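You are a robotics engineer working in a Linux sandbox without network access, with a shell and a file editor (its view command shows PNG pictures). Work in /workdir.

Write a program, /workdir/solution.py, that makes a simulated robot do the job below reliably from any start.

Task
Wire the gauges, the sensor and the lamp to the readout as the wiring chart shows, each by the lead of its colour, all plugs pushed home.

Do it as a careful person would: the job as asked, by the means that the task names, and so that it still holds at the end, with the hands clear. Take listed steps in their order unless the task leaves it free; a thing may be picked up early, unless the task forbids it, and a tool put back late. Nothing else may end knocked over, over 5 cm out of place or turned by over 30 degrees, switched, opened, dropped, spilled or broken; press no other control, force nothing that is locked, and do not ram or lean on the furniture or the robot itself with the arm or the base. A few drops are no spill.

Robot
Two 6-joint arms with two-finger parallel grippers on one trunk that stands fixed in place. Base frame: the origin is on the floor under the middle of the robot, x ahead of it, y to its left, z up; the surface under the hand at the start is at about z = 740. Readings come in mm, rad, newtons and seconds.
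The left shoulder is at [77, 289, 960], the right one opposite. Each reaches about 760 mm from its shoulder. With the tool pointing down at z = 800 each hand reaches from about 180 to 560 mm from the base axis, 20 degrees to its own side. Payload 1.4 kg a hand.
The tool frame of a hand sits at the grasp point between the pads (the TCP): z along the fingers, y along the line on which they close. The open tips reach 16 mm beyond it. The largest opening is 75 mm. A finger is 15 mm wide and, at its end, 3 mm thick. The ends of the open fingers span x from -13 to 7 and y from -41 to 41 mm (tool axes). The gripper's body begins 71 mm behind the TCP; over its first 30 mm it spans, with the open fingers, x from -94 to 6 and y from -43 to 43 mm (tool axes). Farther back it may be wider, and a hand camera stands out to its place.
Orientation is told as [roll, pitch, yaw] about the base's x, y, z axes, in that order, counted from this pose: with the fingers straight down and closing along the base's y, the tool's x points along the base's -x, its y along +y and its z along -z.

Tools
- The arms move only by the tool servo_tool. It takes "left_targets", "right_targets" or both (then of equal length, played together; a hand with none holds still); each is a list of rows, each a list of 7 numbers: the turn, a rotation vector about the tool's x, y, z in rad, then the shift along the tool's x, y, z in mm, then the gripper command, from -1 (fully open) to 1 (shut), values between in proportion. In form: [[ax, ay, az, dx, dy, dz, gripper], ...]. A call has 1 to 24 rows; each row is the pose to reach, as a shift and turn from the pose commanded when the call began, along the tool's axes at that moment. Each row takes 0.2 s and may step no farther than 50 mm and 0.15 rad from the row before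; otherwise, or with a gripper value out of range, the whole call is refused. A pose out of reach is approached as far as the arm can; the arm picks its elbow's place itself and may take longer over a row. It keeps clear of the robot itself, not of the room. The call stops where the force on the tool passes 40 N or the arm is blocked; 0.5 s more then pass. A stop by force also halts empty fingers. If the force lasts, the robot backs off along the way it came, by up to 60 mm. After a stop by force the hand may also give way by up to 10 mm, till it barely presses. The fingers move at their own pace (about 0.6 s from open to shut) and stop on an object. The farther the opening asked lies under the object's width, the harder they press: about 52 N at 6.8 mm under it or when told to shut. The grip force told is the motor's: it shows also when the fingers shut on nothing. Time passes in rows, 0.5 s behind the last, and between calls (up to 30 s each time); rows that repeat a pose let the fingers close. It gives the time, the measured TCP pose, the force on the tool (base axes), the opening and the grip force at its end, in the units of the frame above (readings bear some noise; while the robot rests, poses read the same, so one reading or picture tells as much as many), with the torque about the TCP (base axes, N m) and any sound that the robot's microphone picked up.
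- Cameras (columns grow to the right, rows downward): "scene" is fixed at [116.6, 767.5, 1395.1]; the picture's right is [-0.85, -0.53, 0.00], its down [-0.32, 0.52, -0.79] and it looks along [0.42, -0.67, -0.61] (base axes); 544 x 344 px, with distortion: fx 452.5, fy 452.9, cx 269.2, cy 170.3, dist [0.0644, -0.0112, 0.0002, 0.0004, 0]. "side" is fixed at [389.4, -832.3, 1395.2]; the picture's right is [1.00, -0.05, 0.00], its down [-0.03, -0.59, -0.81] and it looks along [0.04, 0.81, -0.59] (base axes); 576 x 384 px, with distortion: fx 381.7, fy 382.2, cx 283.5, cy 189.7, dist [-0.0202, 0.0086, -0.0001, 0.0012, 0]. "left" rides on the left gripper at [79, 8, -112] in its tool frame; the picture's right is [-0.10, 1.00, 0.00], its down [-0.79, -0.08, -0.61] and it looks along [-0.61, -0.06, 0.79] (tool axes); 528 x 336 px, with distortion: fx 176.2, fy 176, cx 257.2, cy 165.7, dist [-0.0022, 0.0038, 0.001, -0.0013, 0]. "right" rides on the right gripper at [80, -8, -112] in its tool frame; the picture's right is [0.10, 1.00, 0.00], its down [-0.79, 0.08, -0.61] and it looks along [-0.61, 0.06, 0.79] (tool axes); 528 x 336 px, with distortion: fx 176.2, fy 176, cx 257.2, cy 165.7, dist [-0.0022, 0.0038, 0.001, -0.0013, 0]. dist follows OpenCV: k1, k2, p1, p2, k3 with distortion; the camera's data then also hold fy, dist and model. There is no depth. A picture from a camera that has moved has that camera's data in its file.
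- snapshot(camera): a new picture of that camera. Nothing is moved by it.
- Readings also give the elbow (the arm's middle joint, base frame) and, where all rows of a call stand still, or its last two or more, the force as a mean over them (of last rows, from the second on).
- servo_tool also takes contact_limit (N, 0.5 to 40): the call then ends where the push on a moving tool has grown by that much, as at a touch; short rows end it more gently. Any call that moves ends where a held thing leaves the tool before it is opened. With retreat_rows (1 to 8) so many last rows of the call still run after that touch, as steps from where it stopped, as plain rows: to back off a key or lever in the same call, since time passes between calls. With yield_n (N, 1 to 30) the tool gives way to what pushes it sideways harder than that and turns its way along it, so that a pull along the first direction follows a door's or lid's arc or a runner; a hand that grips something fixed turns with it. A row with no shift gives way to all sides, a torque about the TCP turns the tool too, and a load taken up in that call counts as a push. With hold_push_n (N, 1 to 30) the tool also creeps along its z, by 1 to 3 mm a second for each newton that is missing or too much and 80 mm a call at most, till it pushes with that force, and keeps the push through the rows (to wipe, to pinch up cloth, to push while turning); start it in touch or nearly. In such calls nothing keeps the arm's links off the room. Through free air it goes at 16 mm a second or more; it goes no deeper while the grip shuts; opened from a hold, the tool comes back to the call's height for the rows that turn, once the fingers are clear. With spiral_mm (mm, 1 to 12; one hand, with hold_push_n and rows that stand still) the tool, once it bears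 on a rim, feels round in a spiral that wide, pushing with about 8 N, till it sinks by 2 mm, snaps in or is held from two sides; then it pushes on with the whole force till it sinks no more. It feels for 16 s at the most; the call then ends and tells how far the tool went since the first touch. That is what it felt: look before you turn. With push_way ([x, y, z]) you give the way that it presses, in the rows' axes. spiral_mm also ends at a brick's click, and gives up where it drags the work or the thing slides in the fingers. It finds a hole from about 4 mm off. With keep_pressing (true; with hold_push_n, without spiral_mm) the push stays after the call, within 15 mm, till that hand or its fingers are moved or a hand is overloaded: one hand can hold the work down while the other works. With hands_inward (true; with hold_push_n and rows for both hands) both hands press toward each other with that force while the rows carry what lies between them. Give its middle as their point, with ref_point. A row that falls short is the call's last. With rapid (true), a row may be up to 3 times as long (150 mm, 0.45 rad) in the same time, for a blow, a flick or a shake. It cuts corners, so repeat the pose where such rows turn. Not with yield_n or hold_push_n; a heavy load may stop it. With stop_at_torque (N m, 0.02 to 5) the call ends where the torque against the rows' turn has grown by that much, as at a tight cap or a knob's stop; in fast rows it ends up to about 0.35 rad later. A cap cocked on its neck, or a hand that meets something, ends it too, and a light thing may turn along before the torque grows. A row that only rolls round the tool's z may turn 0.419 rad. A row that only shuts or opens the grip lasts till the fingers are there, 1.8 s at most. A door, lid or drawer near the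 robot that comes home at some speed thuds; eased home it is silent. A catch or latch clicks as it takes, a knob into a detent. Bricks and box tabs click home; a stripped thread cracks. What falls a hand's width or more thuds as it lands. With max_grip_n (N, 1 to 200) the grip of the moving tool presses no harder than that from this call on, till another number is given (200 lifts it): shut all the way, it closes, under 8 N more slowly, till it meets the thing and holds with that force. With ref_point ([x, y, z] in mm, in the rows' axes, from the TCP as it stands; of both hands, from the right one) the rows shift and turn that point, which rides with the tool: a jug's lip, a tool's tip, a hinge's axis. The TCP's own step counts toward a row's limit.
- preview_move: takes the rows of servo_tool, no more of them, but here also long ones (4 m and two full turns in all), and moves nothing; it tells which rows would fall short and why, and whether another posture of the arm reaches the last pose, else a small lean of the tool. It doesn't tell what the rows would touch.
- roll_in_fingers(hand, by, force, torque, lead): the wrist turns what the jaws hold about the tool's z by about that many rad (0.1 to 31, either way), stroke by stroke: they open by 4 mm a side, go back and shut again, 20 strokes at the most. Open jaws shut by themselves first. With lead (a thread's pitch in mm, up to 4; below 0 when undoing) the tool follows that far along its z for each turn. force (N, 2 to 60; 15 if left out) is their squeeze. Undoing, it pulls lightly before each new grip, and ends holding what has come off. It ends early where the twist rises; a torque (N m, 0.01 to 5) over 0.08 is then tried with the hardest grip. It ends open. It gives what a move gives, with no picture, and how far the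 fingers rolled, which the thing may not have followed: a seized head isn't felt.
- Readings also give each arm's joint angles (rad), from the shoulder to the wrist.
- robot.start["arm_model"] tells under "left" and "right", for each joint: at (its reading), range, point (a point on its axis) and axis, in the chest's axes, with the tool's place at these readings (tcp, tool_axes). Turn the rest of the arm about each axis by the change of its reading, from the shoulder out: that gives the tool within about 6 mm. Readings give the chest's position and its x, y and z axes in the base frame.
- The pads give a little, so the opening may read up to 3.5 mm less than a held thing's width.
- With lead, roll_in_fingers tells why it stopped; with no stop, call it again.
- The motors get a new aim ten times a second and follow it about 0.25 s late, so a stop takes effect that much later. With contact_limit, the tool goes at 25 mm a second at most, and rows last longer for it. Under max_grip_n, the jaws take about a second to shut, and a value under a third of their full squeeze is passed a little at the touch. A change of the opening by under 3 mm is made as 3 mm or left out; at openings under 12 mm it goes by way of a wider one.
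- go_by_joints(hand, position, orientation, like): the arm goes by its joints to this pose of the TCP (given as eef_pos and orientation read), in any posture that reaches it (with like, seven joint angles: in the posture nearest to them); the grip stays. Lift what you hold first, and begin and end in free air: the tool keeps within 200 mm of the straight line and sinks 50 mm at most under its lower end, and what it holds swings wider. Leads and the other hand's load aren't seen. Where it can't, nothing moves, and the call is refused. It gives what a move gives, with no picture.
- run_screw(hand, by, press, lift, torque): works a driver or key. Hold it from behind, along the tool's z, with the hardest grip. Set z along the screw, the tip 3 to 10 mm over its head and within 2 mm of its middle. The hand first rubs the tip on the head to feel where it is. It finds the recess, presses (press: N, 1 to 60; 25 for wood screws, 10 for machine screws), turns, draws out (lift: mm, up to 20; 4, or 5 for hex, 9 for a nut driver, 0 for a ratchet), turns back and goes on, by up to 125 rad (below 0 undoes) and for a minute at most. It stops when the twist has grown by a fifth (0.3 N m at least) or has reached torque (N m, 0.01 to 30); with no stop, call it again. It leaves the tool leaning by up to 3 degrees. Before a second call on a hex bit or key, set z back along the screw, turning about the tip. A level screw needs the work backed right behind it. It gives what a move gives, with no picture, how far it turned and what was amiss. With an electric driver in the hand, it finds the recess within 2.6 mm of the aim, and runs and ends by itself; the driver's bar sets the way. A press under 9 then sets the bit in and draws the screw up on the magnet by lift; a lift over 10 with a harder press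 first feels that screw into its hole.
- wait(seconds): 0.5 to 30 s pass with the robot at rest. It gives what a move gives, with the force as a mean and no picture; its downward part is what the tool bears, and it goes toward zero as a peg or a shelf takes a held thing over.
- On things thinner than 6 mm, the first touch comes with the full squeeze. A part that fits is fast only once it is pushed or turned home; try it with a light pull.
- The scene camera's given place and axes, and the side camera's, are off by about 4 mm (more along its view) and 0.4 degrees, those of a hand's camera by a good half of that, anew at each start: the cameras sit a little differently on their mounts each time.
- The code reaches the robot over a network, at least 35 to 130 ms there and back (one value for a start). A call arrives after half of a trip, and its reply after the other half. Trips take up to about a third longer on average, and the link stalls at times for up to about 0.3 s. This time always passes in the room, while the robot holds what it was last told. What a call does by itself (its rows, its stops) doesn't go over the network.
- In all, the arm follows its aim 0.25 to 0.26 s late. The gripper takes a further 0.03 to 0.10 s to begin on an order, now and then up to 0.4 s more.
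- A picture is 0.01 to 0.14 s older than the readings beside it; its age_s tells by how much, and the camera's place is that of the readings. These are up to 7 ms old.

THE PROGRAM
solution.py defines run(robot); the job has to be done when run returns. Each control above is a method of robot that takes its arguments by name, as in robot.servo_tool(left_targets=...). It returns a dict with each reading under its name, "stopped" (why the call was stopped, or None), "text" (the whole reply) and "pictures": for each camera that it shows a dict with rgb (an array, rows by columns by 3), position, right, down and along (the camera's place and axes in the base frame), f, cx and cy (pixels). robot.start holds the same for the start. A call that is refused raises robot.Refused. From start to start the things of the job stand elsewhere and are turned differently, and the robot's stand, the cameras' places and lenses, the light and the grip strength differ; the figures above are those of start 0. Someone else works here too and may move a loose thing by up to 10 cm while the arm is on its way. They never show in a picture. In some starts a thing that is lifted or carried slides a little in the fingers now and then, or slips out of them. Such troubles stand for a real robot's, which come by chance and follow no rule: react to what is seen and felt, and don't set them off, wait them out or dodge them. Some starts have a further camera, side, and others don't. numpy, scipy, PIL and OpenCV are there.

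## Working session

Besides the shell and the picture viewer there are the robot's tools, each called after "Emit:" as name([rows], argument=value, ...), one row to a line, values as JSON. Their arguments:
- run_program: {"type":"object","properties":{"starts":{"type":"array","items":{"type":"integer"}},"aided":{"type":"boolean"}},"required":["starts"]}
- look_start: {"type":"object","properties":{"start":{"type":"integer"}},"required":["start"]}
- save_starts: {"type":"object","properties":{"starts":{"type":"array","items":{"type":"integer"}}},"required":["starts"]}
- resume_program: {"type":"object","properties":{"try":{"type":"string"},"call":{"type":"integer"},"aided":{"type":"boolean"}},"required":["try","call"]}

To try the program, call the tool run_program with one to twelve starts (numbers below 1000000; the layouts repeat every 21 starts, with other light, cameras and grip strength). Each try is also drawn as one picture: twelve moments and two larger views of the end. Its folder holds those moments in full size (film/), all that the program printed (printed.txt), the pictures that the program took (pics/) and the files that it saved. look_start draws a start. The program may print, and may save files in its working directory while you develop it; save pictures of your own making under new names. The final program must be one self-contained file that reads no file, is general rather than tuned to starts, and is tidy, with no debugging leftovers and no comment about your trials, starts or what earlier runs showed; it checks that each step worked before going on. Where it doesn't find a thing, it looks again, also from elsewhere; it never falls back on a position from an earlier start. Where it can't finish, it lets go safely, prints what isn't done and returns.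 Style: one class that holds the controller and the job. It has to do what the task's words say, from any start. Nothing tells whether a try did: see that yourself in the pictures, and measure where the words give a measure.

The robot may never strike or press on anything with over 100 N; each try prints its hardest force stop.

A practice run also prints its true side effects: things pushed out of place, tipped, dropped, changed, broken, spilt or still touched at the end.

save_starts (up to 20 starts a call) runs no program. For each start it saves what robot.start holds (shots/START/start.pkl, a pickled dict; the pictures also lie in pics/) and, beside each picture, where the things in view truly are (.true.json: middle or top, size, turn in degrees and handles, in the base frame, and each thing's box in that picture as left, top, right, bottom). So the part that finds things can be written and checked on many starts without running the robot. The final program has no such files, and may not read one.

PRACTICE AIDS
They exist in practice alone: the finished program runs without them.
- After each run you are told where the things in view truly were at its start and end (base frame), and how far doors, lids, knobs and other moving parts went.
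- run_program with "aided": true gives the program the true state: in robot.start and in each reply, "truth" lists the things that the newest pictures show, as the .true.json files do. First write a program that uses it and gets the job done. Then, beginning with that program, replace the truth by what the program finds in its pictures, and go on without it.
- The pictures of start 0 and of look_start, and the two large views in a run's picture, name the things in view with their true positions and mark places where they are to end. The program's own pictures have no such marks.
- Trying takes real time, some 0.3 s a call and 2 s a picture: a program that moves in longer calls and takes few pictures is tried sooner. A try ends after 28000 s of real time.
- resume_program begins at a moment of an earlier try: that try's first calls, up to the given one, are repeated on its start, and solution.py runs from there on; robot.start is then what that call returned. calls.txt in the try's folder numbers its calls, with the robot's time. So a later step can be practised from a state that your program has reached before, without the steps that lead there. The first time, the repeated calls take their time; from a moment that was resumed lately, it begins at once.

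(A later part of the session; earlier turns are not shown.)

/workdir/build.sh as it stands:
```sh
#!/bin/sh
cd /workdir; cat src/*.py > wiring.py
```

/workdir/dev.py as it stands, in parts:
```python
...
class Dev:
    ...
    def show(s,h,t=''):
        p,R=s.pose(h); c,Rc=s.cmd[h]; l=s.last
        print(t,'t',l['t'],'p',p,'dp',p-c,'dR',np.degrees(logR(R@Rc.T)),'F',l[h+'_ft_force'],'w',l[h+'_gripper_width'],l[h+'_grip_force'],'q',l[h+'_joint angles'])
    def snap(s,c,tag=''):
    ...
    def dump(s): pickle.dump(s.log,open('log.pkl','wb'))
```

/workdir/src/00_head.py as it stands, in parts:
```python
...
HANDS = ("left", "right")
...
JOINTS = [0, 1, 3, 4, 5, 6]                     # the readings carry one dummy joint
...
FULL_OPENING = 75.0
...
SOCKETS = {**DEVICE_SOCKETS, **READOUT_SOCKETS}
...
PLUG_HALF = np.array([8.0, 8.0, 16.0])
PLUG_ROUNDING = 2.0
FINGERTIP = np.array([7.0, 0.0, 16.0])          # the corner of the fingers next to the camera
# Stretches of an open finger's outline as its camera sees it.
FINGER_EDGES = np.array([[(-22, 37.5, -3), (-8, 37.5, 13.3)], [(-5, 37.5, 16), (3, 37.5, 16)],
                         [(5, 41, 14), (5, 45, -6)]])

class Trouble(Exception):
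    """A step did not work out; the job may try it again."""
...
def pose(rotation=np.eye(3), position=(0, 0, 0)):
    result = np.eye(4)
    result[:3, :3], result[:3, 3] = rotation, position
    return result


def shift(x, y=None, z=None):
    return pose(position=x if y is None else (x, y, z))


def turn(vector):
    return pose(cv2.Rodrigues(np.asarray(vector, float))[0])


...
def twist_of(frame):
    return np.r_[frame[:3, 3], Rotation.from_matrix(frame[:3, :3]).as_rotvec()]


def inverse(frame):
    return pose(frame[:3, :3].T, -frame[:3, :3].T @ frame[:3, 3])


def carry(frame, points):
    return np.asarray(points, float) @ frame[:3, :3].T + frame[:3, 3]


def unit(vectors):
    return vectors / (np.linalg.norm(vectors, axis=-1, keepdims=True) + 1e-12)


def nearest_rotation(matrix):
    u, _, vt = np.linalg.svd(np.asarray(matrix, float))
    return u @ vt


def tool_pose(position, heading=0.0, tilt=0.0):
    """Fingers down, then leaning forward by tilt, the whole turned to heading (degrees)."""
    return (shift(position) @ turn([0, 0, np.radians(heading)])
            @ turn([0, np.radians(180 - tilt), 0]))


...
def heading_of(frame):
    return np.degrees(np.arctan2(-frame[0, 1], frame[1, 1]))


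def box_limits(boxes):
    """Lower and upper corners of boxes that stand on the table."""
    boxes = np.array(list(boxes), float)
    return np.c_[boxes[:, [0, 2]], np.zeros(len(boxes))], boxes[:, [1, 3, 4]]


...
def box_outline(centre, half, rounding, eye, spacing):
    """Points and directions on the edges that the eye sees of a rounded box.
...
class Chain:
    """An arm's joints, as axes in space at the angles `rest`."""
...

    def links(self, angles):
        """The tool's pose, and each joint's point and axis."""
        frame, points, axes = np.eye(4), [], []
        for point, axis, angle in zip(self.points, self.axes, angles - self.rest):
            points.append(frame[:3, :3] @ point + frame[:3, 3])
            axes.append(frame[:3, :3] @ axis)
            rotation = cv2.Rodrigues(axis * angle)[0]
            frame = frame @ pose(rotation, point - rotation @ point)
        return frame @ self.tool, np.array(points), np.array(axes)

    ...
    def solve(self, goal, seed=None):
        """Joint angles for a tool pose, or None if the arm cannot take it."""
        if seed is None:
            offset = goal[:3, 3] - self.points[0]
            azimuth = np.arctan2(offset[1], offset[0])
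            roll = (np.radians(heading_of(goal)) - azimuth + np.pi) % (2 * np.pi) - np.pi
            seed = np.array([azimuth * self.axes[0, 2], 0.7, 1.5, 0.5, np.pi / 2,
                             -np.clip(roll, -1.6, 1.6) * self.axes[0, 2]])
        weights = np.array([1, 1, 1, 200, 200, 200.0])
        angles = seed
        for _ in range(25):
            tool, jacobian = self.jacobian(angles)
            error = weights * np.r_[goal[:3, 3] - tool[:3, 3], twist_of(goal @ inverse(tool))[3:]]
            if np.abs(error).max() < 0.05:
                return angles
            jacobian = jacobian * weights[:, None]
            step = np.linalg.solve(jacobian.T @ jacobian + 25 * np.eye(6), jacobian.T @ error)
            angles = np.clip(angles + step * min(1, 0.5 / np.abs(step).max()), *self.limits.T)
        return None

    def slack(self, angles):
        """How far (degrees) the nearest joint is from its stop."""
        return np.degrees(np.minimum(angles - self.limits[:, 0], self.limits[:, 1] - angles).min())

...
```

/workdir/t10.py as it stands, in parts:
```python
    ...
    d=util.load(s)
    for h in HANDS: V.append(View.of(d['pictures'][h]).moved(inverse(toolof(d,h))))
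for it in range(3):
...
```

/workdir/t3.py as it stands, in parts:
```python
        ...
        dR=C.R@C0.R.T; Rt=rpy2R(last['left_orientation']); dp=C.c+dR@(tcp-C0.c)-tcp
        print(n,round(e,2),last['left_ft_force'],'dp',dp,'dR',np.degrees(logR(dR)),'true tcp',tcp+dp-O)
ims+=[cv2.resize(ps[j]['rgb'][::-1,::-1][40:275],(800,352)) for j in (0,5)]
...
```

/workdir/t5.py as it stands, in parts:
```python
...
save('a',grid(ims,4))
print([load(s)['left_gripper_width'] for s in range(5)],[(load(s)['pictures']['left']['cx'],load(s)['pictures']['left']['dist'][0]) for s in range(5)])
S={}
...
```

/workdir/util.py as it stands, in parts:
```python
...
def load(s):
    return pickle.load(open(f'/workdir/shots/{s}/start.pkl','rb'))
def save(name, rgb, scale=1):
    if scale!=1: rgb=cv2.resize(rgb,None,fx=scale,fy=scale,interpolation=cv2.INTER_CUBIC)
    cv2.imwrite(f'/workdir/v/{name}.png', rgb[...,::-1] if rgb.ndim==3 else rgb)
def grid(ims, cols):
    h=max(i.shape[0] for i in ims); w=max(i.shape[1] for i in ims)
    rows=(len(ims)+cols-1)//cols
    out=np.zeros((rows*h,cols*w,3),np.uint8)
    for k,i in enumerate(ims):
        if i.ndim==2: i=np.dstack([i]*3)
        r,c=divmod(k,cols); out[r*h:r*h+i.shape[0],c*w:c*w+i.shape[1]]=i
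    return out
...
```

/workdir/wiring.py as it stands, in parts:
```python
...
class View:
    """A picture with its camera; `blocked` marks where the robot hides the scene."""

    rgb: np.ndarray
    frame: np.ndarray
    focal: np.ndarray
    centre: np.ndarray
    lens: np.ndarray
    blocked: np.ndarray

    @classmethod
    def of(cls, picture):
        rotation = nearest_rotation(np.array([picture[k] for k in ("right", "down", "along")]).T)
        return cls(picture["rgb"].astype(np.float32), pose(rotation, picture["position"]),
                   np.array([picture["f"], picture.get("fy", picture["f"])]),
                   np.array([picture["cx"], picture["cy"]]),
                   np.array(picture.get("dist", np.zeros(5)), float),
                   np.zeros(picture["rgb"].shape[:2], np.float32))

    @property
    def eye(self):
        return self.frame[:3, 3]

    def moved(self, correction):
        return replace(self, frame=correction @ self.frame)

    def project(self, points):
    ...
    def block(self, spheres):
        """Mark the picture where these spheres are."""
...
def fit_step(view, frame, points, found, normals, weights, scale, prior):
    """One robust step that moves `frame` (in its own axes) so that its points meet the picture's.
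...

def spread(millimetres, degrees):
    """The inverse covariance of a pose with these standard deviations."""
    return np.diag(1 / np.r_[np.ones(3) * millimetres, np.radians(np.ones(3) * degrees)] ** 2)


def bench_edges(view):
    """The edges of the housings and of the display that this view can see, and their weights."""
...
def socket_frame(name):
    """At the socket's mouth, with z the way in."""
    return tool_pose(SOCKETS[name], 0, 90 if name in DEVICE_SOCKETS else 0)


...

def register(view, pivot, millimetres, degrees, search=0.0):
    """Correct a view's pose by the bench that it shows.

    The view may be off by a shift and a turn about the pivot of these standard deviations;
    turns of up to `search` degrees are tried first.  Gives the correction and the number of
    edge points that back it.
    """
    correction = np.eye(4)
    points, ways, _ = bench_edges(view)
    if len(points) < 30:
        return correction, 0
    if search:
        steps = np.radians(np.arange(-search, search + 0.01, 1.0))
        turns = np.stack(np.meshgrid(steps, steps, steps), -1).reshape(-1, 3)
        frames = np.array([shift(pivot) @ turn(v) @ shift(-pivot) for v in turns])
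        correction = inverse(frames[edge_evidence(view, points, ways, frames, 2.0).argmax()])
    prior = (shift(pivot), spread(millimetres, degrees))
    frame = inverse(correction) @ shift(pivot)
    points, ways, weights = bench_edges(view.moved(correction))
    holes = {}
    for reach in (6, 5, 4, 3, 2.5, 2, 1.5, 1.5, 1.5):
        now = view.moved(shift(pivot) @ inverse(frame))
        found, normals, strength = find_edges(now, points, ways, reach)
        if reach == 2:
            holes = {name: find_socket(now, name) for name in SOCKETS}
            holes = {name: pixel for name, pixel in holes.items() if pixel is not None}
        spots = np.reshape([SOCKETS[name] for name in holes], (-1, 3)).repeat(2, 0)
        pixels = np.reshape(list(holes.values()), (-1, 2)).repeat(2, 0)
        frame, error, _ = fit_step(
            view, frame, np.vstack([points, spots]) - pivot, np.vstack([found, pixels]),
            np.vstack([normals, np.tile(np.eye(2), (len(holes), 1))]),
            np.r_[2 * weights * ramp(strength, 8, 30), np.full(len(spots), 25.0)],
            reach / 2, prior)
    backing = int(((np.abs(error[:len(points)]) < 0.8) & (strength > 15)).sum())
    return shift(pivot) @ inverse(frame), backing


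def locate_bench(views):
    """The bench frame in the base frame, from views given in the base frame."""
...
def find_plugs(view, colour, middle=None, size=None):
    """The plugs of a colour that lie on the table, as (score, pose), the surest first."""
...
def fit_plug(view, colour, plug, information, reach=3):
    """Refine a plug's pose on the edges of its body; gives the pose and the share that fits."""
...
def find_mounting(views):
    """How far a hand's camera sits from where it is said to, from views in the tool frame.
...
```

```bash
cd /workdir && python - <<'E'
s=open('src/00_head.py').read()
s=s.replace('''[[(-22, 37.5, -3), (-8, 37.5, 13.3)], [(-5, 37.5, 16), (3, 37.5, 16)],
                         [(5, 41, 14), (5, 45, -6)]]''','''[[(-21.2, 37.5, -3.7), (-7.5, 37.5, 12.9)],
                         [(-5, 37.5, 15.3), (3, 37.5, 16)], [(5, 41.2, 14), (5, 44.9, -6)]]''')
s=s.replace("FINGERTIP = np.array([7.0, 0.0, 16.0]) ","FINGERTIP = np.array([5.5, 0.0, 16.0]) ")
s=s.replace('''def box_limits(''','''def nudge(frame, twist):
    """The frame shifted, and turned about its own origin, in the outer axes."""
    return pose(turn(twist[3:])[:3, :3] @ frame[:3, :3], frame[:3, 3] + twist[:3])


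def difference(frame, other):
    """The nudge that takes `other` to `frame`."""
    return np.r_[frame[:3, 3] - other[:3, 3], twist_of(frame @ inverse(other))[3:]]


def between(start, end, millimetres, radians):
    """Poses on the straight way to `end`, no farther apart than this."""
    way = difference(end, start)
    count = int(max(np.linalg.norm(way[:3]) / millimetres, np.linalg.norm(way[3:]) / radians)) + 1
    return [nudge(start, way * k / count) for k in range(1, count + 1)]


def box_limits(''')
s=s.replace('''    def links(self, angles):''','''    @classmethod
    def of(cls, model, chest):
        rest, limits, points, axes = (np.array(model[key], float)[JOINTS]
                                      for key in ("at", "range", "point", "axis"))
        tool = pose(nearest_rotation(np.transpose(model["tool_axes"])), model["tcp"])
        return cls(rest, limits, carry(chest, points), unit(axes) @ chest[:3, :3].T, chest @ tool)

    def links(self, angles):''')
s=s.replace("error = weights * np.r_[goal[:3, 3] - tool[:3, 3], twist_of(goal @ inverse(tool))[3:]]","error = weights * difference(goal, tool)")
s=s.replace("    return np.r_[frame[:3, 3], Rotation.from_matrix(frame[:3, :3]).as_rotvec()]","    return np.r_[frame[:3, 3], cv2.Rodrigues(frame[:3, :3])[0].ravel()]")
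open('src/00_head.py','w').write(s)
s=open('src/10_vision.py').read()
s=s.replace('''turns of up to `search` degrees are tried first.  Gives the correction and the number of
    edge points that back it.''','''turns of up to `search` degrees are tried first.  Gives the correction, its covariance and
    the number of edge points that back it.''')
s=s.replace("        return correction, 0\n","        return correction, None, 0\n")
s=s.replace("        frame, error, _ = fit_step(\n            view, frame, np.vstack","        frame, error, information = fit_step(\n            view, frame, np.vstack")
s=s.replace("    return shift(pivot) @ inverse(frame), backing","    return shift(pivot) @ inverse(frame), np.linalg.inv(information), backing")
open('src/10_vision.py','w').write(s)
E
./build.sh; cat > t11.py <<'E'
from wiring import *; import util,time
np.set_printoptions(precision=2,suppress=True,linewidth=200)
d=util.load(0); print(d['arm_model']['left']['range'],d['arm_model']['left']['axis'],d['arm_model']['right']['axis'])
print([ (util.load(s)['chest position'],util.load(s)['chest axes']) for s in (1,2,3)])
ch={h:Chain.of(d['arm_model'][h],shift(d['chest position'])) for h in HANDS}
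rng=np.random.default_rng(0); n=0;ok=0;t0=time.time()
for h in HANDS:
  c=ch[h]
  for k in range(3000):
    q=rng.uniform(*c.limits.T); T=c.links(q)[0]
    if T[2,2]<-.6 and 740<T[2,3]<1000 and T[0,3]>200 and c.slack(q)>3:
        n+=1; s=c.solve(T); ok+= s is not None and np.abs(s-q).max()<.02
        if s is None or np.abs(s-q).max()>.02: print(q,s)
print(n,ok,time.time()-t0)
E
python t11.py | tail -20
```

```text
[[-2.58309, 3.01942], [-1.53589, 2.05949], [0.0, 0.0], [0.03491, 3.05433], [-1.53589, 1.53589], [0.03491, 3.10669], [-2.05949, 2.05949]] [[0.0, 0.0, -1.0], [0.5557, 0.8314, 0.0], [0.0, 0.0, 0.0], [0.5557, 0.8314, 0.0], [0.5557, 0.8314, 0.0], [0.8314, -0.5557, 0.0014], [-0.0029, -0.0018, 1.0]] [[0.0, 0.0, 1.0], [0.604, 0.797, 0.0], [0.0, 0.0, 0.0], [0.604, 0.797, 0.0], [0.604, 0.797, 0.0], [-0.797, 0.604, -0.0038], [-0.0013, -0.008, -1.0]]
[([-0.0, -0.1, 959.8], [[1.0, 0.0, 0.0], [0.0, 1.0, 0.0], [0.0, 0.0, 1.0]]), ([-0.1, -0.0, 960.1], [[1.0, 0.0004, 0.0], [-0.0004, 1.0, 0.0], [0.0, 0.0, 1.0]]), ([-0.1, 0.1, 960.1], [[1.0, 0.0, 0.0], [0.0, 1.0, 0.0], [0.0, 0.0, 1.0]])]
[ 2.74 -1.43  0.23 -1.45  2.08 -1.15] [-0.4   1.03  1.03  0.58  1.06  1.99]
[-0.47  1.47  0.12  1.47  1.   -1.12] [-0.47  1.35  0.37  1.34  1.   -1.12]
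[ 1.    1.55  0.22  1.47  1.85 -0.82] [ 1.    1.51  0.29  1.43  1.85 -0.82]
100 97 1.3885722160339355
```

```bash
cd /workdir && cat > src/30_job.py <<'E'
# ---------------------------------------------------------------- the robot and its job

class Wiring:
    """The controller and the job.

    The arms' readings are some millimetres and degrees off.  Every picture of the bench from a
    hand's camera gives a fix on that error, and all goals are true poses in the bench frame.
    """

    def __init__(self, robot):
        self.robot, self.reading = robot, robot.start
        start, pictures = robot.start, robot.start["pictures"]
        self.fixed_cameras = [name for name in pictures if name not in HANDS]
        self.to_bench = inverse(locate_bench([View.of(pictures[c]) for c in self.fixed_cameras]))
        chest = self.to_bench @ pose(np.transpose(start["chest axes"]), start["chest position"])
        self.chain = {hand: Chain.of(start["arm_model"][hand], chest) for hand in HANDS}
        self.aim = {hand: self.read(hand) for hand in HANDS}
        self.opening = dict.fromkeys(HANDS, FULL_OPENING)
        self.fixes = {hand: [] for hand in HANDS}
        self.error_model = dict.fromkeys(HANDS)
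        self.mounting = {hand: find_mounting([self.in_tool_frame(hand, pictures[hand])])
                         for hand in HANDS}
        self.held = dict.fromkeys(HANDS)        # the plug's pose in the tool frame
        self.seated = {}                        # socket: colour

    # ------------------------------------------------------------ where the hands are

    def read(self, hand):
        rotation = Rotation.from_euler("xyz", self.reading[f"{hand}_orientation"]).as_matrix()
        return self.to_bench @ pose(rotation * (-1, 1, -1), self.reading[f"{hand}_eef_pos"])

    def angles(self, hand):
        return np.array(self.reading[f"{hand}_joint angles"])[JOINTS]

    def width(self, hand):
        return self.reading[f"{hand}_gripper_width"]

    def error_causes(self, hand, angles):
        """How offsets of the joints, the tool and the bench move the tool, each scaled to its size."""
        tool, jacobian = self.chain[hand].jacobian(angles)
        bench = np.eye(6)
        bench[:3, 3:] = np.cross(np.eye(3), tool[:3, 3]).T
        return np.hstack([jacobian * np.radians([0.5, 0.5, 0.7, 2, 2, 2]),
                          np.kron(np.eye(2), tool[:3, :3]) * sizes(3, 1.5),
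                          bench * sizes((10, 10, 2), (0.2, 0.2, 1.5))])

    @staticmethod
    def error_link(first, second):
        """The covariance between the errors in two postures, each given as (angles, causes)."""
        apart = np.sum((first[0] - second[0]) ** 2)
        local = np.exp(-apart / 0.8) + 0.2 * np.exp(-apart / 0.03)
        return first[1] @ second[1].T + local * np.diag(sizes(1.5, 0.5) ** 2)

    def add_fix(self, hand, error, covariance):
        angles, fixes = self.angles(hand), self.fixes[hand]
        for fix in fixes:
            fix[2] += np.diag(sizes(0.25, 0.08) ** 2) * np.exp(-np.sum((fix[0][0] - angles) ** 2))
        fixes.append([(angles, self.error_causes(hand, angles)), error, covariance])
        del fixes[:-50]
        links = np.block([[self.error_link(a[0], b[0]) + a[2] * (a is b) for b in fixes]
                          for a in fixes])
        self.error_model[hand] = np.linalg.inv(links)

    def error(self, hand, angles):
        """The nudge from the read pose to the true one in a posture, and its covariance."""
        posture, fixes = (angles, self.error_causes(hand, angles)), self.fixes[hand]
        covariance = self.error_link(posture, posture)
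        if not fixes:
            return np.zeros(6), covariance
        links = np.hstack([self.error_link(posture, fix[0]) for fix in fixes])
        gain = links @ self.error_model[hand]
        return gain @ np.concatenate([fix[1] for fix in fixes]), covariance - gain @ links.T

    def where(self, hand):
        return nudge(self.read(hand), self.error(hand, self.angles(hand))[0])

    def posture_for(self, hand, goal):
        """The pose to be read and the joint angles that truly put the tool at the goal, or None."""
        chain = self.chain[hand]
        angles = chain.solve(goal)
        for _ in range(2):
            if angles is None:
                return None
            read = nudge(goal, -self.error(hand, angles)[0])
            angles = chain.solve(read, angles)
        return None if angles is None else (read, angles)

    def spheres(self, hand):
        spheres = self.chain[hand].spheres(self.angles(hand), self.width(hand))
        spheres[:, :3] = carry(self.where(hand) @ inverse(self.read(hand)), spheres[:, :3])
        return spheres

    # ------------------------------------------------------------ looking

    def in_tool_frame(self, hand, picture):
        return View.of(picture).moved(inverse(self.read(hand)) @ self.to_bench)

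    def look(self, hand):
        """A view from the hand's camera, set right by the bench wherever that shows."""
        picture = self.robot.snapshot(camera=hand)["pictures"][hand]
        tool = self.where(hand)
        view = self.in_tool_frame(hand, picture).moved(tool @ shift(self.mounting[hand]))
        for other in HANDS:
            view.block(self.spheres(other))
        if self.held[hand] is not None:
            view.block([(*carry(tool @ self.held[hand], (0, 0, z)), 13) for z in (-30, -15, 0, 15)])
        doubt = self.error(hand, self.angles(hand))[1] + np.diag(sizes(1.5, 0.5) ** 2)
        search = 7 if np.degrees(np.sqrt(doubt[3:, 3:].trace())) > 3 else 2
        correction, covariance, backing = register(view, tool[:3, 3], np.linalg.inv(doubt), search)
        if backing >= 25:
            self.add_fix(hand, difference(correction @ tool, self.read(hand)), 2 * covariance)
            view = view.moved(self.where(hand) @ inverse(tool))
        self.note(hand, view, backing, difference(correction @ tool, tool))
        return view

    def note(self, *args):
        pass

    # ------------------------------------------------------------ moving

    def servo(self, hand, poses, pressing=False, **options):
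        """Play poses, as they are to be read; tells whether all were played.

        In free air the poses count from where the tool is, so its lag does not add up.
        """
        for first in range(0, len(poses), 24):
            rows = [twist_of(inverse(self.aim[hand]) @ goal)[[3, 4, 5, 0, 1, 2]].tolist()
                    + [1 - 2 * self.opening[hand] / FULL_OPENING] for goal in poses[first:first + 24]]
            self.reading = self.robot.servo_tool(**{f"{hand}_targets": rows}, **options)
            halted = self.reading["stopped"] or "out of reach" in self.reading["text"]
            self.aim[hand] = poses[first + len(rows) - 1]
            if halted:
                self.aim[hand] = self.read(hand)
                return False
        if not pressing:
            self.aim[hand] = self.read(hand)
        return True

    def glide(self, hand, *goals, step=20, **options):
        """Move straight through true poses."""
        poses = [self.aim[hand]]
        for goal in goals:
            posture = self.posture_for(hand, goal)
            if posture is None:
                raise Trouble(f"the {hand} hand cannot reach its goal")
            poses += between(poses[-1], posture[0], step, 0.1)
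        return self.servo(hand, poses[1:], **options)

    def settle(self, hand, goal, within=0.5):
        """Go to a true pose and take up the lag of the soft joints."""
        for _ in range(3):
            if not self.glide(hand, goal):
                raise Trouble(f"the {hand} hand was stopped")
            if np.abs(difference(goal, self.where(hand)) / sizes(within, within)).max() < 1:
                return

    def grip(self, hand, opening, force=200):
        self.opening[hand] = opening
        self.servo(hand, [self.aim[hand]] * 2, pressing=True, max_grip_n=force)

    def travel(self, hand, goal, height=130):
        here = self.where(hand)
        ends = [shift(0, 0, max(0, height - p[2, 3])) @ p for p in (here, goal)]
        postures = [self.posture_for(hand, p) for p in (*ends, goal)]
        if any(p is None for p in postures):
            raise Trouble("no way")
        (a, qa), (b, qb), (c, _) = postures
        poses = [self.aim[hand]]
        mids = [self.chain[hand].links(q)[0] for q in np.linspace(qa, qb, 2 + int(np.abs(qb - qa).max() / 0.12))]
        for p in [a, *mids[1:-1], b, c]:
            poses += between(poses[-1], p, 35, 0.14)
        if not self.servo(hand, poses[1:]):
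            raise Trouble("stopped")


E
python - <<'E'
s=open('/workdir/src/10_vision.py').read()
s=s.replace('''def spread(millimetres, degrees):
    """The inverse covariance of a pose with these standard deviations."""
    return np.diag(1 / np.r_[np.ones(3) * millimetres, np.radians(np.ones(3) * degrees)] ** 2)
''','''def spread(millimetres, degrees):
    """The inverse covariance of a pose with these standard deviations."""
    return np.diag(sizes(millimetres, degrees) ** -2)
''')
s=s.replace("def register(view, pivot, millimetres, degrees, search=0.0):","def register(view, pivot, information, search=0.0):")
s=s.replace("The view may be off by a shift and a turn about the pivot of these standard deviations;","The view may be off by a shift and a turn about the pivot, of this inverse covariance;")
s=s.replace("prior = (shift(pivot), spread(millimetres, degrees))","prior = (shift(pivot), information)")
s=s.replace("frame, error, information = fit_step(\n            view, frame, np.vstack","frame, error, total = fit_step(\n            view, frame, np.vstack").replace("np.linalg.inv(information), backing","np.linalg.inv(total), backing")
open('/workdir/src/10_vision.py','w').write(s)
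s=open('/workdir/src/00_head.py').read()
s=s.replace('''def nudge(frame''','''def sizes(millimetres, degrees):
    """Six numbers to scale a twist by, from one or three lengths and one or three angles."""
    return np.r_[np.ones(3) * millimetres, np.radians(np.ones(3) * degrees)]


def nudge(frame''')
open('/workdir/src/00_head.py','w').write(s)
E
./build.sh
cat > harness.py <<'E'
"""Development wrapper: logs, overlays, states for resuming."""
import pickle, os, glob, numpy as np, cv2, time
import wiring
from wiring import *
np.set_printoptions(precision=2,suppress=True,linewidth=220)
def overlay(view,k=2,extra=(),edges=True):
    im=cv2.resize((255*(view.rgb/255)**.75).astype(np.uint8),None,fx=k,fy=k,interpolation=cv2.INTER_CUBIC)
    def dots(P,c):
        for u in (view.project(P)+.5)*k-.5:
            if np.isfinite(u).all() and abs(u).max()<5000: cv2.circle(im,tuple(int(round(x*16)) for x in u),12,c,-1,cv2.LINE_AA,4)
    if edges:
        P=bench_edges(view)[0]
        if len(P): dots(P,(255,0,255))
        dots(np.array([p for p in SOCKETS.values() if (p-view.eye)@view.frame[:3,2]>20]).reshape(-1,3),(0,255,0))
    for plug in extra:
        dots(carry(plug,box_outline(np.zeros(3),PLUG_HALF,PLUG_ROUNDING,carry(inverse(plug),view.eye),3)[0]),(0,255,255)); dots(carry(plug,[(0,0,z) for z in (18,22,26,30)]),(255,255,0))
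    return im
class Spy:
    def __init__(s,robot,job): s._r=robot; s._j=job; s.start=robot.start; s.Refused=robot.Refused; s.n=0
    def __getattr__(s,name):
        f=getattr(s._r,name)
        def call(**kw):
            r=f(**kw); s.n+=1
            if r.get('stopped'): print('   STOP',s.n,r['stopped'])
            elif 'out of reach' in r['text']: print('   REACH',s.n)
            return r
        return call
class Dev(Wiring):
    def __init__(s,robot,state=None):
        spy=Spy(robot,s); s.k=0
        if state:
            s.__dict__.update(pickle.load(open(glob.glob(f'/workdir/runs/{state[0]}*/state_{state[1]}.pkl')[0],'rb'))); s.robot=spy; spy.n=s.calls
        else: super().__init__(spy)
    def mark(s,name):
        s.calls=s.robot.n; print('MARK',name,'call',s.calls,'t',s.reading['t'])
        d={k:v for k,v in s.__dict__.items() if k not in('robot','last')}; d['reading']={k:v for k,v in s.reading.items() if k!='pictures'}
        pickle.dump(d,open(f'state_{name}.pkl','wb'))
    def note(s,hand,view,backing,corr):
        s.k+=1; s.last=view
        print(f'  look {s.k} {hand} call {s.robot.n} backing',backing,'corr',corr[:3],np.degrees(corr[3:]))
        v=replace(view,rgb=view.rgb.astype(np.uint8),blocked=view.blocked.astype(np.uint8))
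        pickle.dump(dict(view=v,hand=hand,tool=s.where(hand),read=s.read(hand),held=s.held[hand],width=s.width(hand),seated=dict(s.seated)),open(f'look_{s.k:03d}.pkl','wb'))
    def show(s,hand,tag='',goal=None):
        r=s.reading; T=s.where(hand); d=difference(s.read(hand),s.aim[hand]) if goal is None else difference(T,goal)
        print(tag,'t',r['t'],'p',T[:3,3],'d',d[:3],np.degrees(d[3:]),'F',r[hand+'_ft_force'],'w',r[hand+'_gripper_width'],r[hand+'_grip_force'])
def getlook(run,k):
    d=pickle.load(open(glob.glob(f'/workdir/runs/{run}*/look_{k:03d}.pkl')[0],'rb')); v=d['view']; d['view']=replace(v,rgb=v.rgb.astype(np.float32),blocked=v.blocked.astype(np.float32)); return d
E
cat > sheet.py <<'E'
import sys; from harness import *; import util
run=sys.argv[1]; ks=[int(x) for x in sys.argv[2].split(',')]; k=float(sys.argv[3]) if len(sys.argv)>3 else 1.5; crop=int(sys.argv[4]) if len(sys.argv)>4 else 0
ims=[]
for n in ks:
    d=getlook(run,n); ex=[] if d['held'] is None else [d['tool']@d['held']]
    im=overlay(d['view'],k,ex if len(sys.argv)<6 else [],len(sys.argv)<6)
    if crop: im=im[int((160-crop)*k):int((160+crop)*k),int((257-crop)*k):int((257+crop)*k)]
    ims.append(util.lab(im[::-1,::-1],n))
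util.save('a',util.grid(ims,max(1,min(len(ims),1600//ims[0].shape[1]))))
E
cat > solution.py <<'E'
import sys; sys.path.insert(0,'/workdir')
from harness import *
def run(robot):
    j=Dev(robot); h='left'; print(inverse(j.to_bench)[:3,3],j.mounting)
    j.look(h)
    j.travel(h,tool_pose((0,150,170),0,15)); j.look(h)
    j.travel(h,tool_pose((90,300,170),-20,15)); v=j.look(h)
    P=find_plugs(v,'yellow'); print([(s,p[:2,3],heading_of(p)) for s,p in P])
    plug=max((p for _,p in P),key=lambda p:p[0,3])
    def grasp(plug):
        T=tool_pose((0,0,0),heading_of(plug),40); tip=carry(plug,(0,0,-5.5)); tip[2]=1.5
        return shift(tip-carry(T,FINGERTIP))@T
    j.opening[h]=44
    j.travel(h,shift(0,0,70)@grasp(plug))
    for up in (70,25):
        j.settle(h,shift(0,0,up)@grasp(plug)); v=j.look(h)
        P=find_plugs(v,'yellow',plug[:2,3],30); print([(s,p[:2,3],heading_of(p)) for s,p in P])
        plug,share=fit_plug(v,'yellow',P[0][1],spread((1,3,3),(5,.5,.5))); print(plug[:3,3],heading_of(plug),share)
    j.settle(h,grasp(plug)); j.show(h,'down',grasp(plug)); j.look(h)
    j.grip(h,0); j.show(h,'shut',grasp(plug)); j.held[h]=inverse(j.where(h))@plug; print(j.held[h]); j.look(h)
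    j.glide(h,shift(0,0,60)@j.where(h)); j.show(h,'up'); j.look(h)
    j.mark('picked')
    H=j.held[h].copy(); H[1,3]=0; j.held[h]=H
    def at(gap): return socket_frame('height gauge')@shift(0,0,-30-gap)@inverse(H)
    j.travel(h,at(30),90); j.look(h); j.settle(h,at(15)); j.look(h); j.settle(h,at(4)); j.look(h); j.show(h,'hover',at(4))
    robot.snapshot(camera='scene')
    j.mark('hover')
E
```

```text
(no output)
```

Emit:
run_program(starts=[0])

```text
start 0: the program crashed; ended at 7 s after 5 calls; force stops 0; side effects: none; picture: runs/006_start0/film.png
truly, at the start (base frame, mm): yellow lead middle [444.0, 311.0, 743.0]; yellow plug middle [428.0, 198.0, 748.0], turned 58.0 degrees; yellow plug middle [358.0, 237.0, 748.0], turned 76.0 degrees; red lead middle [514.0, 450.0, 743.0]; red plug middle [587.0, 363.0, 748.0], turned 105.0 degrees; red plug middle [512.0, 336.0, 748.0], turned 125.0 degrees; blue lead middle [457.0, -418.0, 744.0]; blue plug middle [495.0, -312.0, 748.0], turned 138.0 degrees; blue plug middle [417.0, -312.0, 748.0], turned -90.0 degrees; black lead middle [597.0, -425.0, 743.0]; black plug middle [624.0, -317.0, 748.0], turned 95.0 degrees; black plug middle [545.0, -327.0, 748.0], turned 89.0 degrees; orange lead middle [420.0, -273.0, 743.0]; orange plug middle [489.0, -186.0, 748.0], turned 74.0 degrees; orange plug middle [413.0, -162.0, 748.0], turned 79.0 degrees
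truly, at the end (base frame, mm): yellow lead middle [444.0, 311.0, 743.0]; yellow plug middle [428.0, 198.0, 748.0], turned 58.0 degrees; yellow plug middle [358.0, 237.0, 748.0], turned 76.0 degrees; red lead middle [514.0, 450.0, 743.0]; red plug middle [587.0, 363.0, 748.0], turned 105.0 degrees; red plug middle [512.0, 336.0, 748.0], turned 125.0 degrees; blue lead middle [457.0, -418.0, 744.0]; blue plug middle [495.0, -312.0, 748.0], turned 138.0 degrees; blue plug middle [417.0, -312.0, 748.0], turned -90.0 degrees; black lead middle [597.0, -425.0, 743.0]; black plug middle [624.0, -317.0, 748.0], turned 95.0 degrees; black plug middle [545.0, -327.0, 748.0], turned 89.0 degrees; orange lead middle [420.0, -273.0, 743.0]; orange plug middle [489.0, -186.0, 748.0], turned 74.0 degrees; orange plug middle [413.0, -162.0, 748.0], turned 79.0 degrees; wiring chart middle [804.0, 135.0, 903.0], turned -89.0 degrees
[349.  35. 740.] {'left': array([-3.1,  3.1,  3.3]), 'right': array([ 1.5, -3.7, -0.1])}
  look 1 left call 1 backing 336 corr [-3.65  4.13  0.23] [ 0.01 -1.13  1.95]
  look 2 left call 3 backing 389 corr [ 0.64  0.72 -0.9 ] [-0.42 -0.06  0.1 ]
  look 3 left call 5 backing 296 corr [0.97 0.5  0.36] [ 0.29 -0.16  0.13]
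[(np.float32(1.0), array([ 76.48, 170.99]), np.float64(-120.00000000000001)), (np.float32(0.99428463), array([  7., 208.]), np.float64(-117.00000000000003))]
Traceback (most recent call last):
  File "solution.py", line 14, in run
    j.travel(h,shift(0,0,70)@grasp(plug))
    ~~~~~~~~^^^^^^^^^^^^^^^^^^^^^^^^^^^^^
  File "/workdir/wiring.py", line 801, in travel
    raise Trouble("no way")
wiring.Trouble: no way
```

```bash
cd /workdir && python - <<'E'
s=open('solution.py').read()
s=s.replace("h='left'","h='right'").replace("(0,150,170)","(0,-150,170)").replace("(90,300,170),-20","(90,-300,170),20").replace("'yellow'","'orange'").replace("plug=max(","plug=min(").replace("height gauge","lamp").replace("-30-gap","-26-gap").replace("'scene'","'side'")
open('solution.py','w').write(s)
E
```

```text
(no output)
```

Emit:
run_program(starts=[0])

```text
start 0: the program ran to its end; ended at 33 s after 30 calls; force stops 0; side effects: wire orange lead b is still touched; picture: runs/007_start0/film.png
truly, at the start (base frame, mm): yellow lead middle [444.0, 311.0, 743.0]; yellow plug middle [428.0, 198.0, 748.0], turned 58.0 degrees; yellow plug middle [358.0, 237.0, 748.0], turned 76.0 degrees; red lead middle [514.0, 450.0, 743.0]; red plug middle [587.0, 363.0, 748.0], turned 105.0 degrees; red plug middle [512.0, 336.0, 748.0], turned 125.0 degrees; blue lead middle [457.0, -418.0, 744.0]; blue plug middle [495.0, -312.0, 748.0], turned 138.0 degrees; blue plug middle [417.0, -312.0, 748.0], turned -90.0 degrees; black lead middle [597.0, -425.0, 743.0]; black plug middle [624.0, -317.0, 748.0], turned 95.0 degrees; black plug middle [545.0, -327.0, 748.0], turned 89.0 degrees; orange lead middle [420.0, -273.0, 743.0]; orange plug middle [489.0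, -186.0, 748.0], turned 74.0 degrees; orange plug middle [413.0, -162.0, 748.0], turned 79.0 degrees
truly, at the end (base frame, mm): yellow lead middle [444.0, 311.0, 743.0]; yellow plug middle [428.0, 198.0, 748.0], turned 58.0 degrees; yellow plug middle [358.0, 237.0, 748.0], turned 76.0 degrees; red lead middle [514.0, 450.0, 743.0]; red plug middle [587.0, 363.0, 748.0], turned 105.0 degrees; red plug middle [512.0, 336.0, 748.0], turned 125.0 degrees; blue lead middle [455.0, -415.0, 744.0]; blue plug middle [495.0, -312.0, 748.0], turned -174.0 degrees; blue plug middle [415.0, -307.0, 748.0], turned -83.0 degrees; black lead middle [597.0, -425.0, 743.0]; black plug middle [624.0, -317.0, 748.0], turned 95.0 degrees; black plug middle [545.0, -327.0, 748.0], turned 89.0 degrees; orange lead middle [429.0, -268.0, 750.0]; orange plug middle [489.0, -188.0, 748.0], turned 121.0 degrees; orange plug middle [486.0, -204.0, 775.0], turned -47.0 degrees
[349.  35. 740.] {'left': array([-3.1,  3.1,  3.3]), 'right': array([ 1.5, -3.7, -0.1])}
  look 1 right call 1 backing 346 corr [-2.46 10.23 -1.54] [ 1.62  0.11 -0.89]
  look 2 right call 3 backing 413 corr [ 0.93 -4.33 -1.69] [-0.99  0.13  0.21]
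  look 3 right call 5 backing 332 corr [-1.59 -1.05  1.83] [-0.41  0.04 -0.32]
[(np.float32(1.0), array([ 136.9 , -214.98]), np.float64(69.0)), (np.float32(0.9944784), array([  61.48, -189.55]), np.float64(69.0))]
  look 4 right call 10 backing 283 corr [ 2.78 -2.35 -0.72] [-0.6   0.2  -0.06]
[(np.float32(0.97665256), array([  61.81, -191.26]), np.float64(72.0))]
[  62.04 -190.28    6.43] 71.78860927604767 0.9
  look 5 right call 14 backing 191 corr [ 0.51  0.91 -1.33] [ 0.28 -0.42  0.42]
[(np.float32(0.9053743), array([  61.35, -194.68]), np.float64(72.0))]
[  62.45 -190.44    5.16] 72.43014388742637 0.8666666666666667
down t 22.2 p [  58.8  -201.55   17.3 ] d [-0.15 -0.08  0.01] [-0.09  0.21  0.35] F [-0.6, -0.3, -0.1] w 44.0 0.1
  look 6 right call 17 backing 126 corr [0.52 0.56 0.15] [ 0.45 -0.42  0.25]
shut t 23.7 p [  59.27 -201.39   17.52] d [0.31 0.08 0.22] [ 0.35 -0.08  0.51] F [-1.1, 0.1, 0.7] w 14.8 52.0
[[ 0.65 -0.01 -0.76 -0.69]
 [ 0.    1.   -0.01  0.17]
 [ 0.76  0.    0.65 16.8 ]
 [ 0.    0.    0.    1.  ]]
  look 7 right call 19 backing 151 corr [0.54 0.07 0.01] [-0.46  0.2  -0.12]
up t 25.4 p [  60.59 -201.65   77.54] d [0. 0. 0.] [0. 0. 0.] F [1.0, -0.7, -0.2] w 14.8 52.1
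  look 8 right call 21 backing 192 corr [-1.39  0.21 -2.23] [ 0.56 -1.17  0.01]
MARK picked call 21 t 25.4
  look 9 right call 23 backing 165 corr [-0.39 -0.85 -0.42] [ 0.3   0.01 -0.19]
  look 10 right call 26 backing 149 corr [-0.98  0.34 -0.36] [-0.19 -0.56 -0.04]
  look 11 right call 29 backing 134 corr [ 0.33  1.28 -0.48] [ 0.03 -0.88  0.18]
hover t 32.7 p [ 124.62 -234.25   44.28] d [ 0.09  0.8  -0.01] [ 0.06 -0.39  0.15] F [-1.7, -0.7, 0.2] w 14.8 52.4
MARK hover call 29 t 32.7
```

```bash
cd /workdir && python sheet.py 007 4,5,6,8,9,11 1.5
```

```text
(no output)
```

View /workdir/v/a.png

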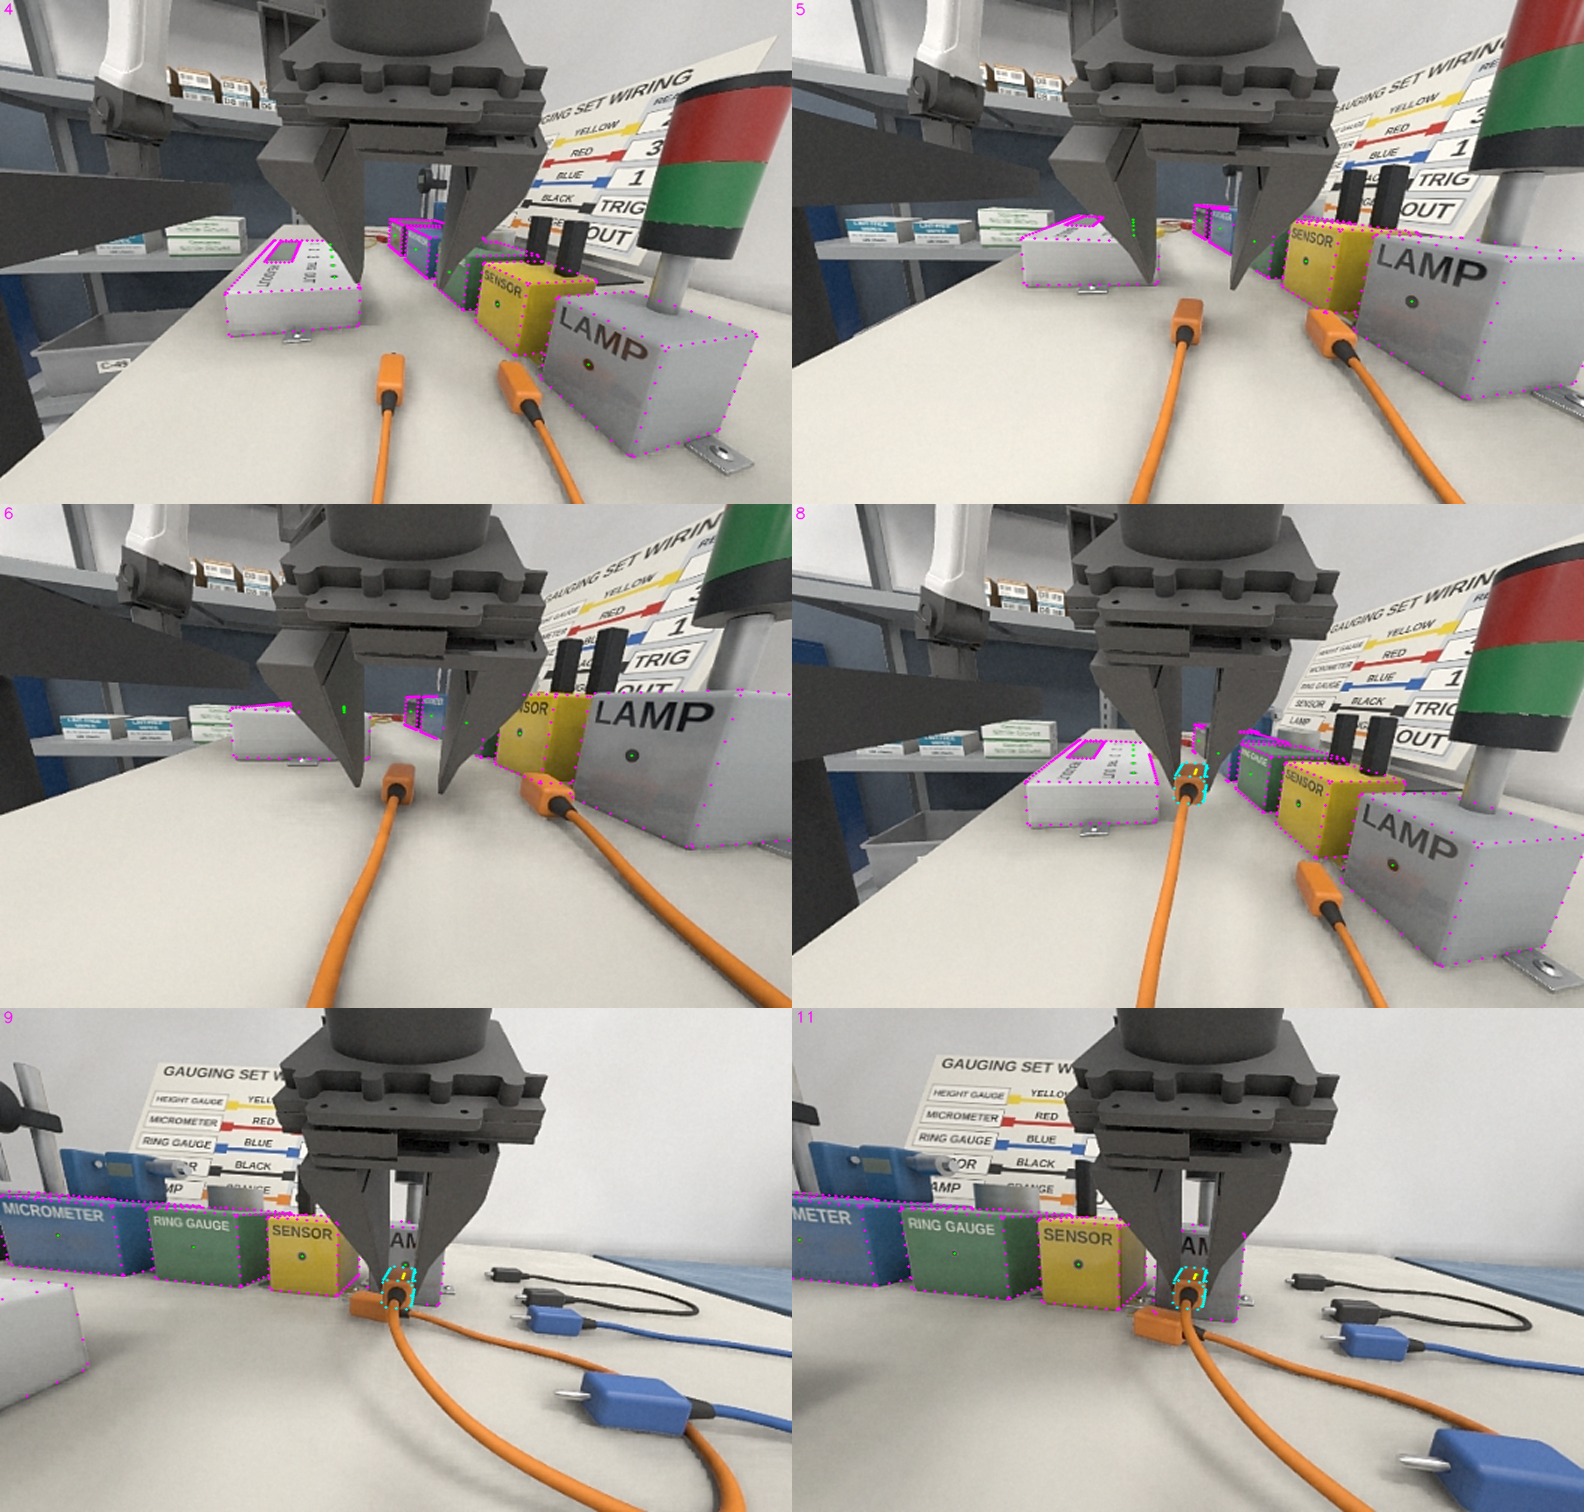

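```bash
cd /workdir && cat > t12.py <<'E'
from harness import *; import util
ims=[]
for n in (4,5,6):
    d=getlook('007',n); v=d['view']
    P=find_plugs(v,'orange',(62,-190),30); 
    for sz in (0.01,1,5):
        plug,share=fit_plug(v,'orange',P[0][1],spread((sz,3,3),(5,.5,.5))); print(n,sz,plug[:3,3],heading_of(plug),share)
        if sz!=1:
            k=8; im=overlay(v,k,[plug]); c=((v.project(plug[:3,3])+.5)*k).astype(int); ims.append(im[c[1]-190:c[1]+190,c[0]-190:c[0]+190][::-1,::-1])
for n in (8,11):
    d=getlook('007',n); v=d['view']; plug=d['tool']@d['held']; k=8; im=overlay(v,k,[plug]); c=((v.project(plug[:3,3])+.5)*k).astype(int); ims.append(im[c[1]-190:c[1]+190,c[0]-190:c[0]+190][::-1,::-1])
util.save('a',util.grid(ims,4))
E
python t12.py
```

```text
4 0.01 [  61.58 -191.94    8.  ] 71.71110175687672 0.8333333333333334
4 1 [  62.04 -190.29    6.43] 71.79257930937158 0.9
4 5 [  62.81 -187.6     3.62] 71.76132377229638 0.9333333333333333
5 0.01 [  61.66 -194.65    8.  ] 73.29160942439262 0.5333333333333333
5 1 [  62.46 -190.4     5.14] 72.42177412076708 0.8666666666666667
5 5 [  62.99 -187.83    3.81] 72.00801945140286 0.9666666666666667
6 0.01 [  59.51 -202.95    8.  ] 76.16981595228383 0.43333333333333335
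6 1 [  61.63 -194.65    5.72] 73.60817335229487 0.8666666666666667
6 5 [  61.89 -193.24    5.33] 73.7244280258774 0.7333333333333333
```

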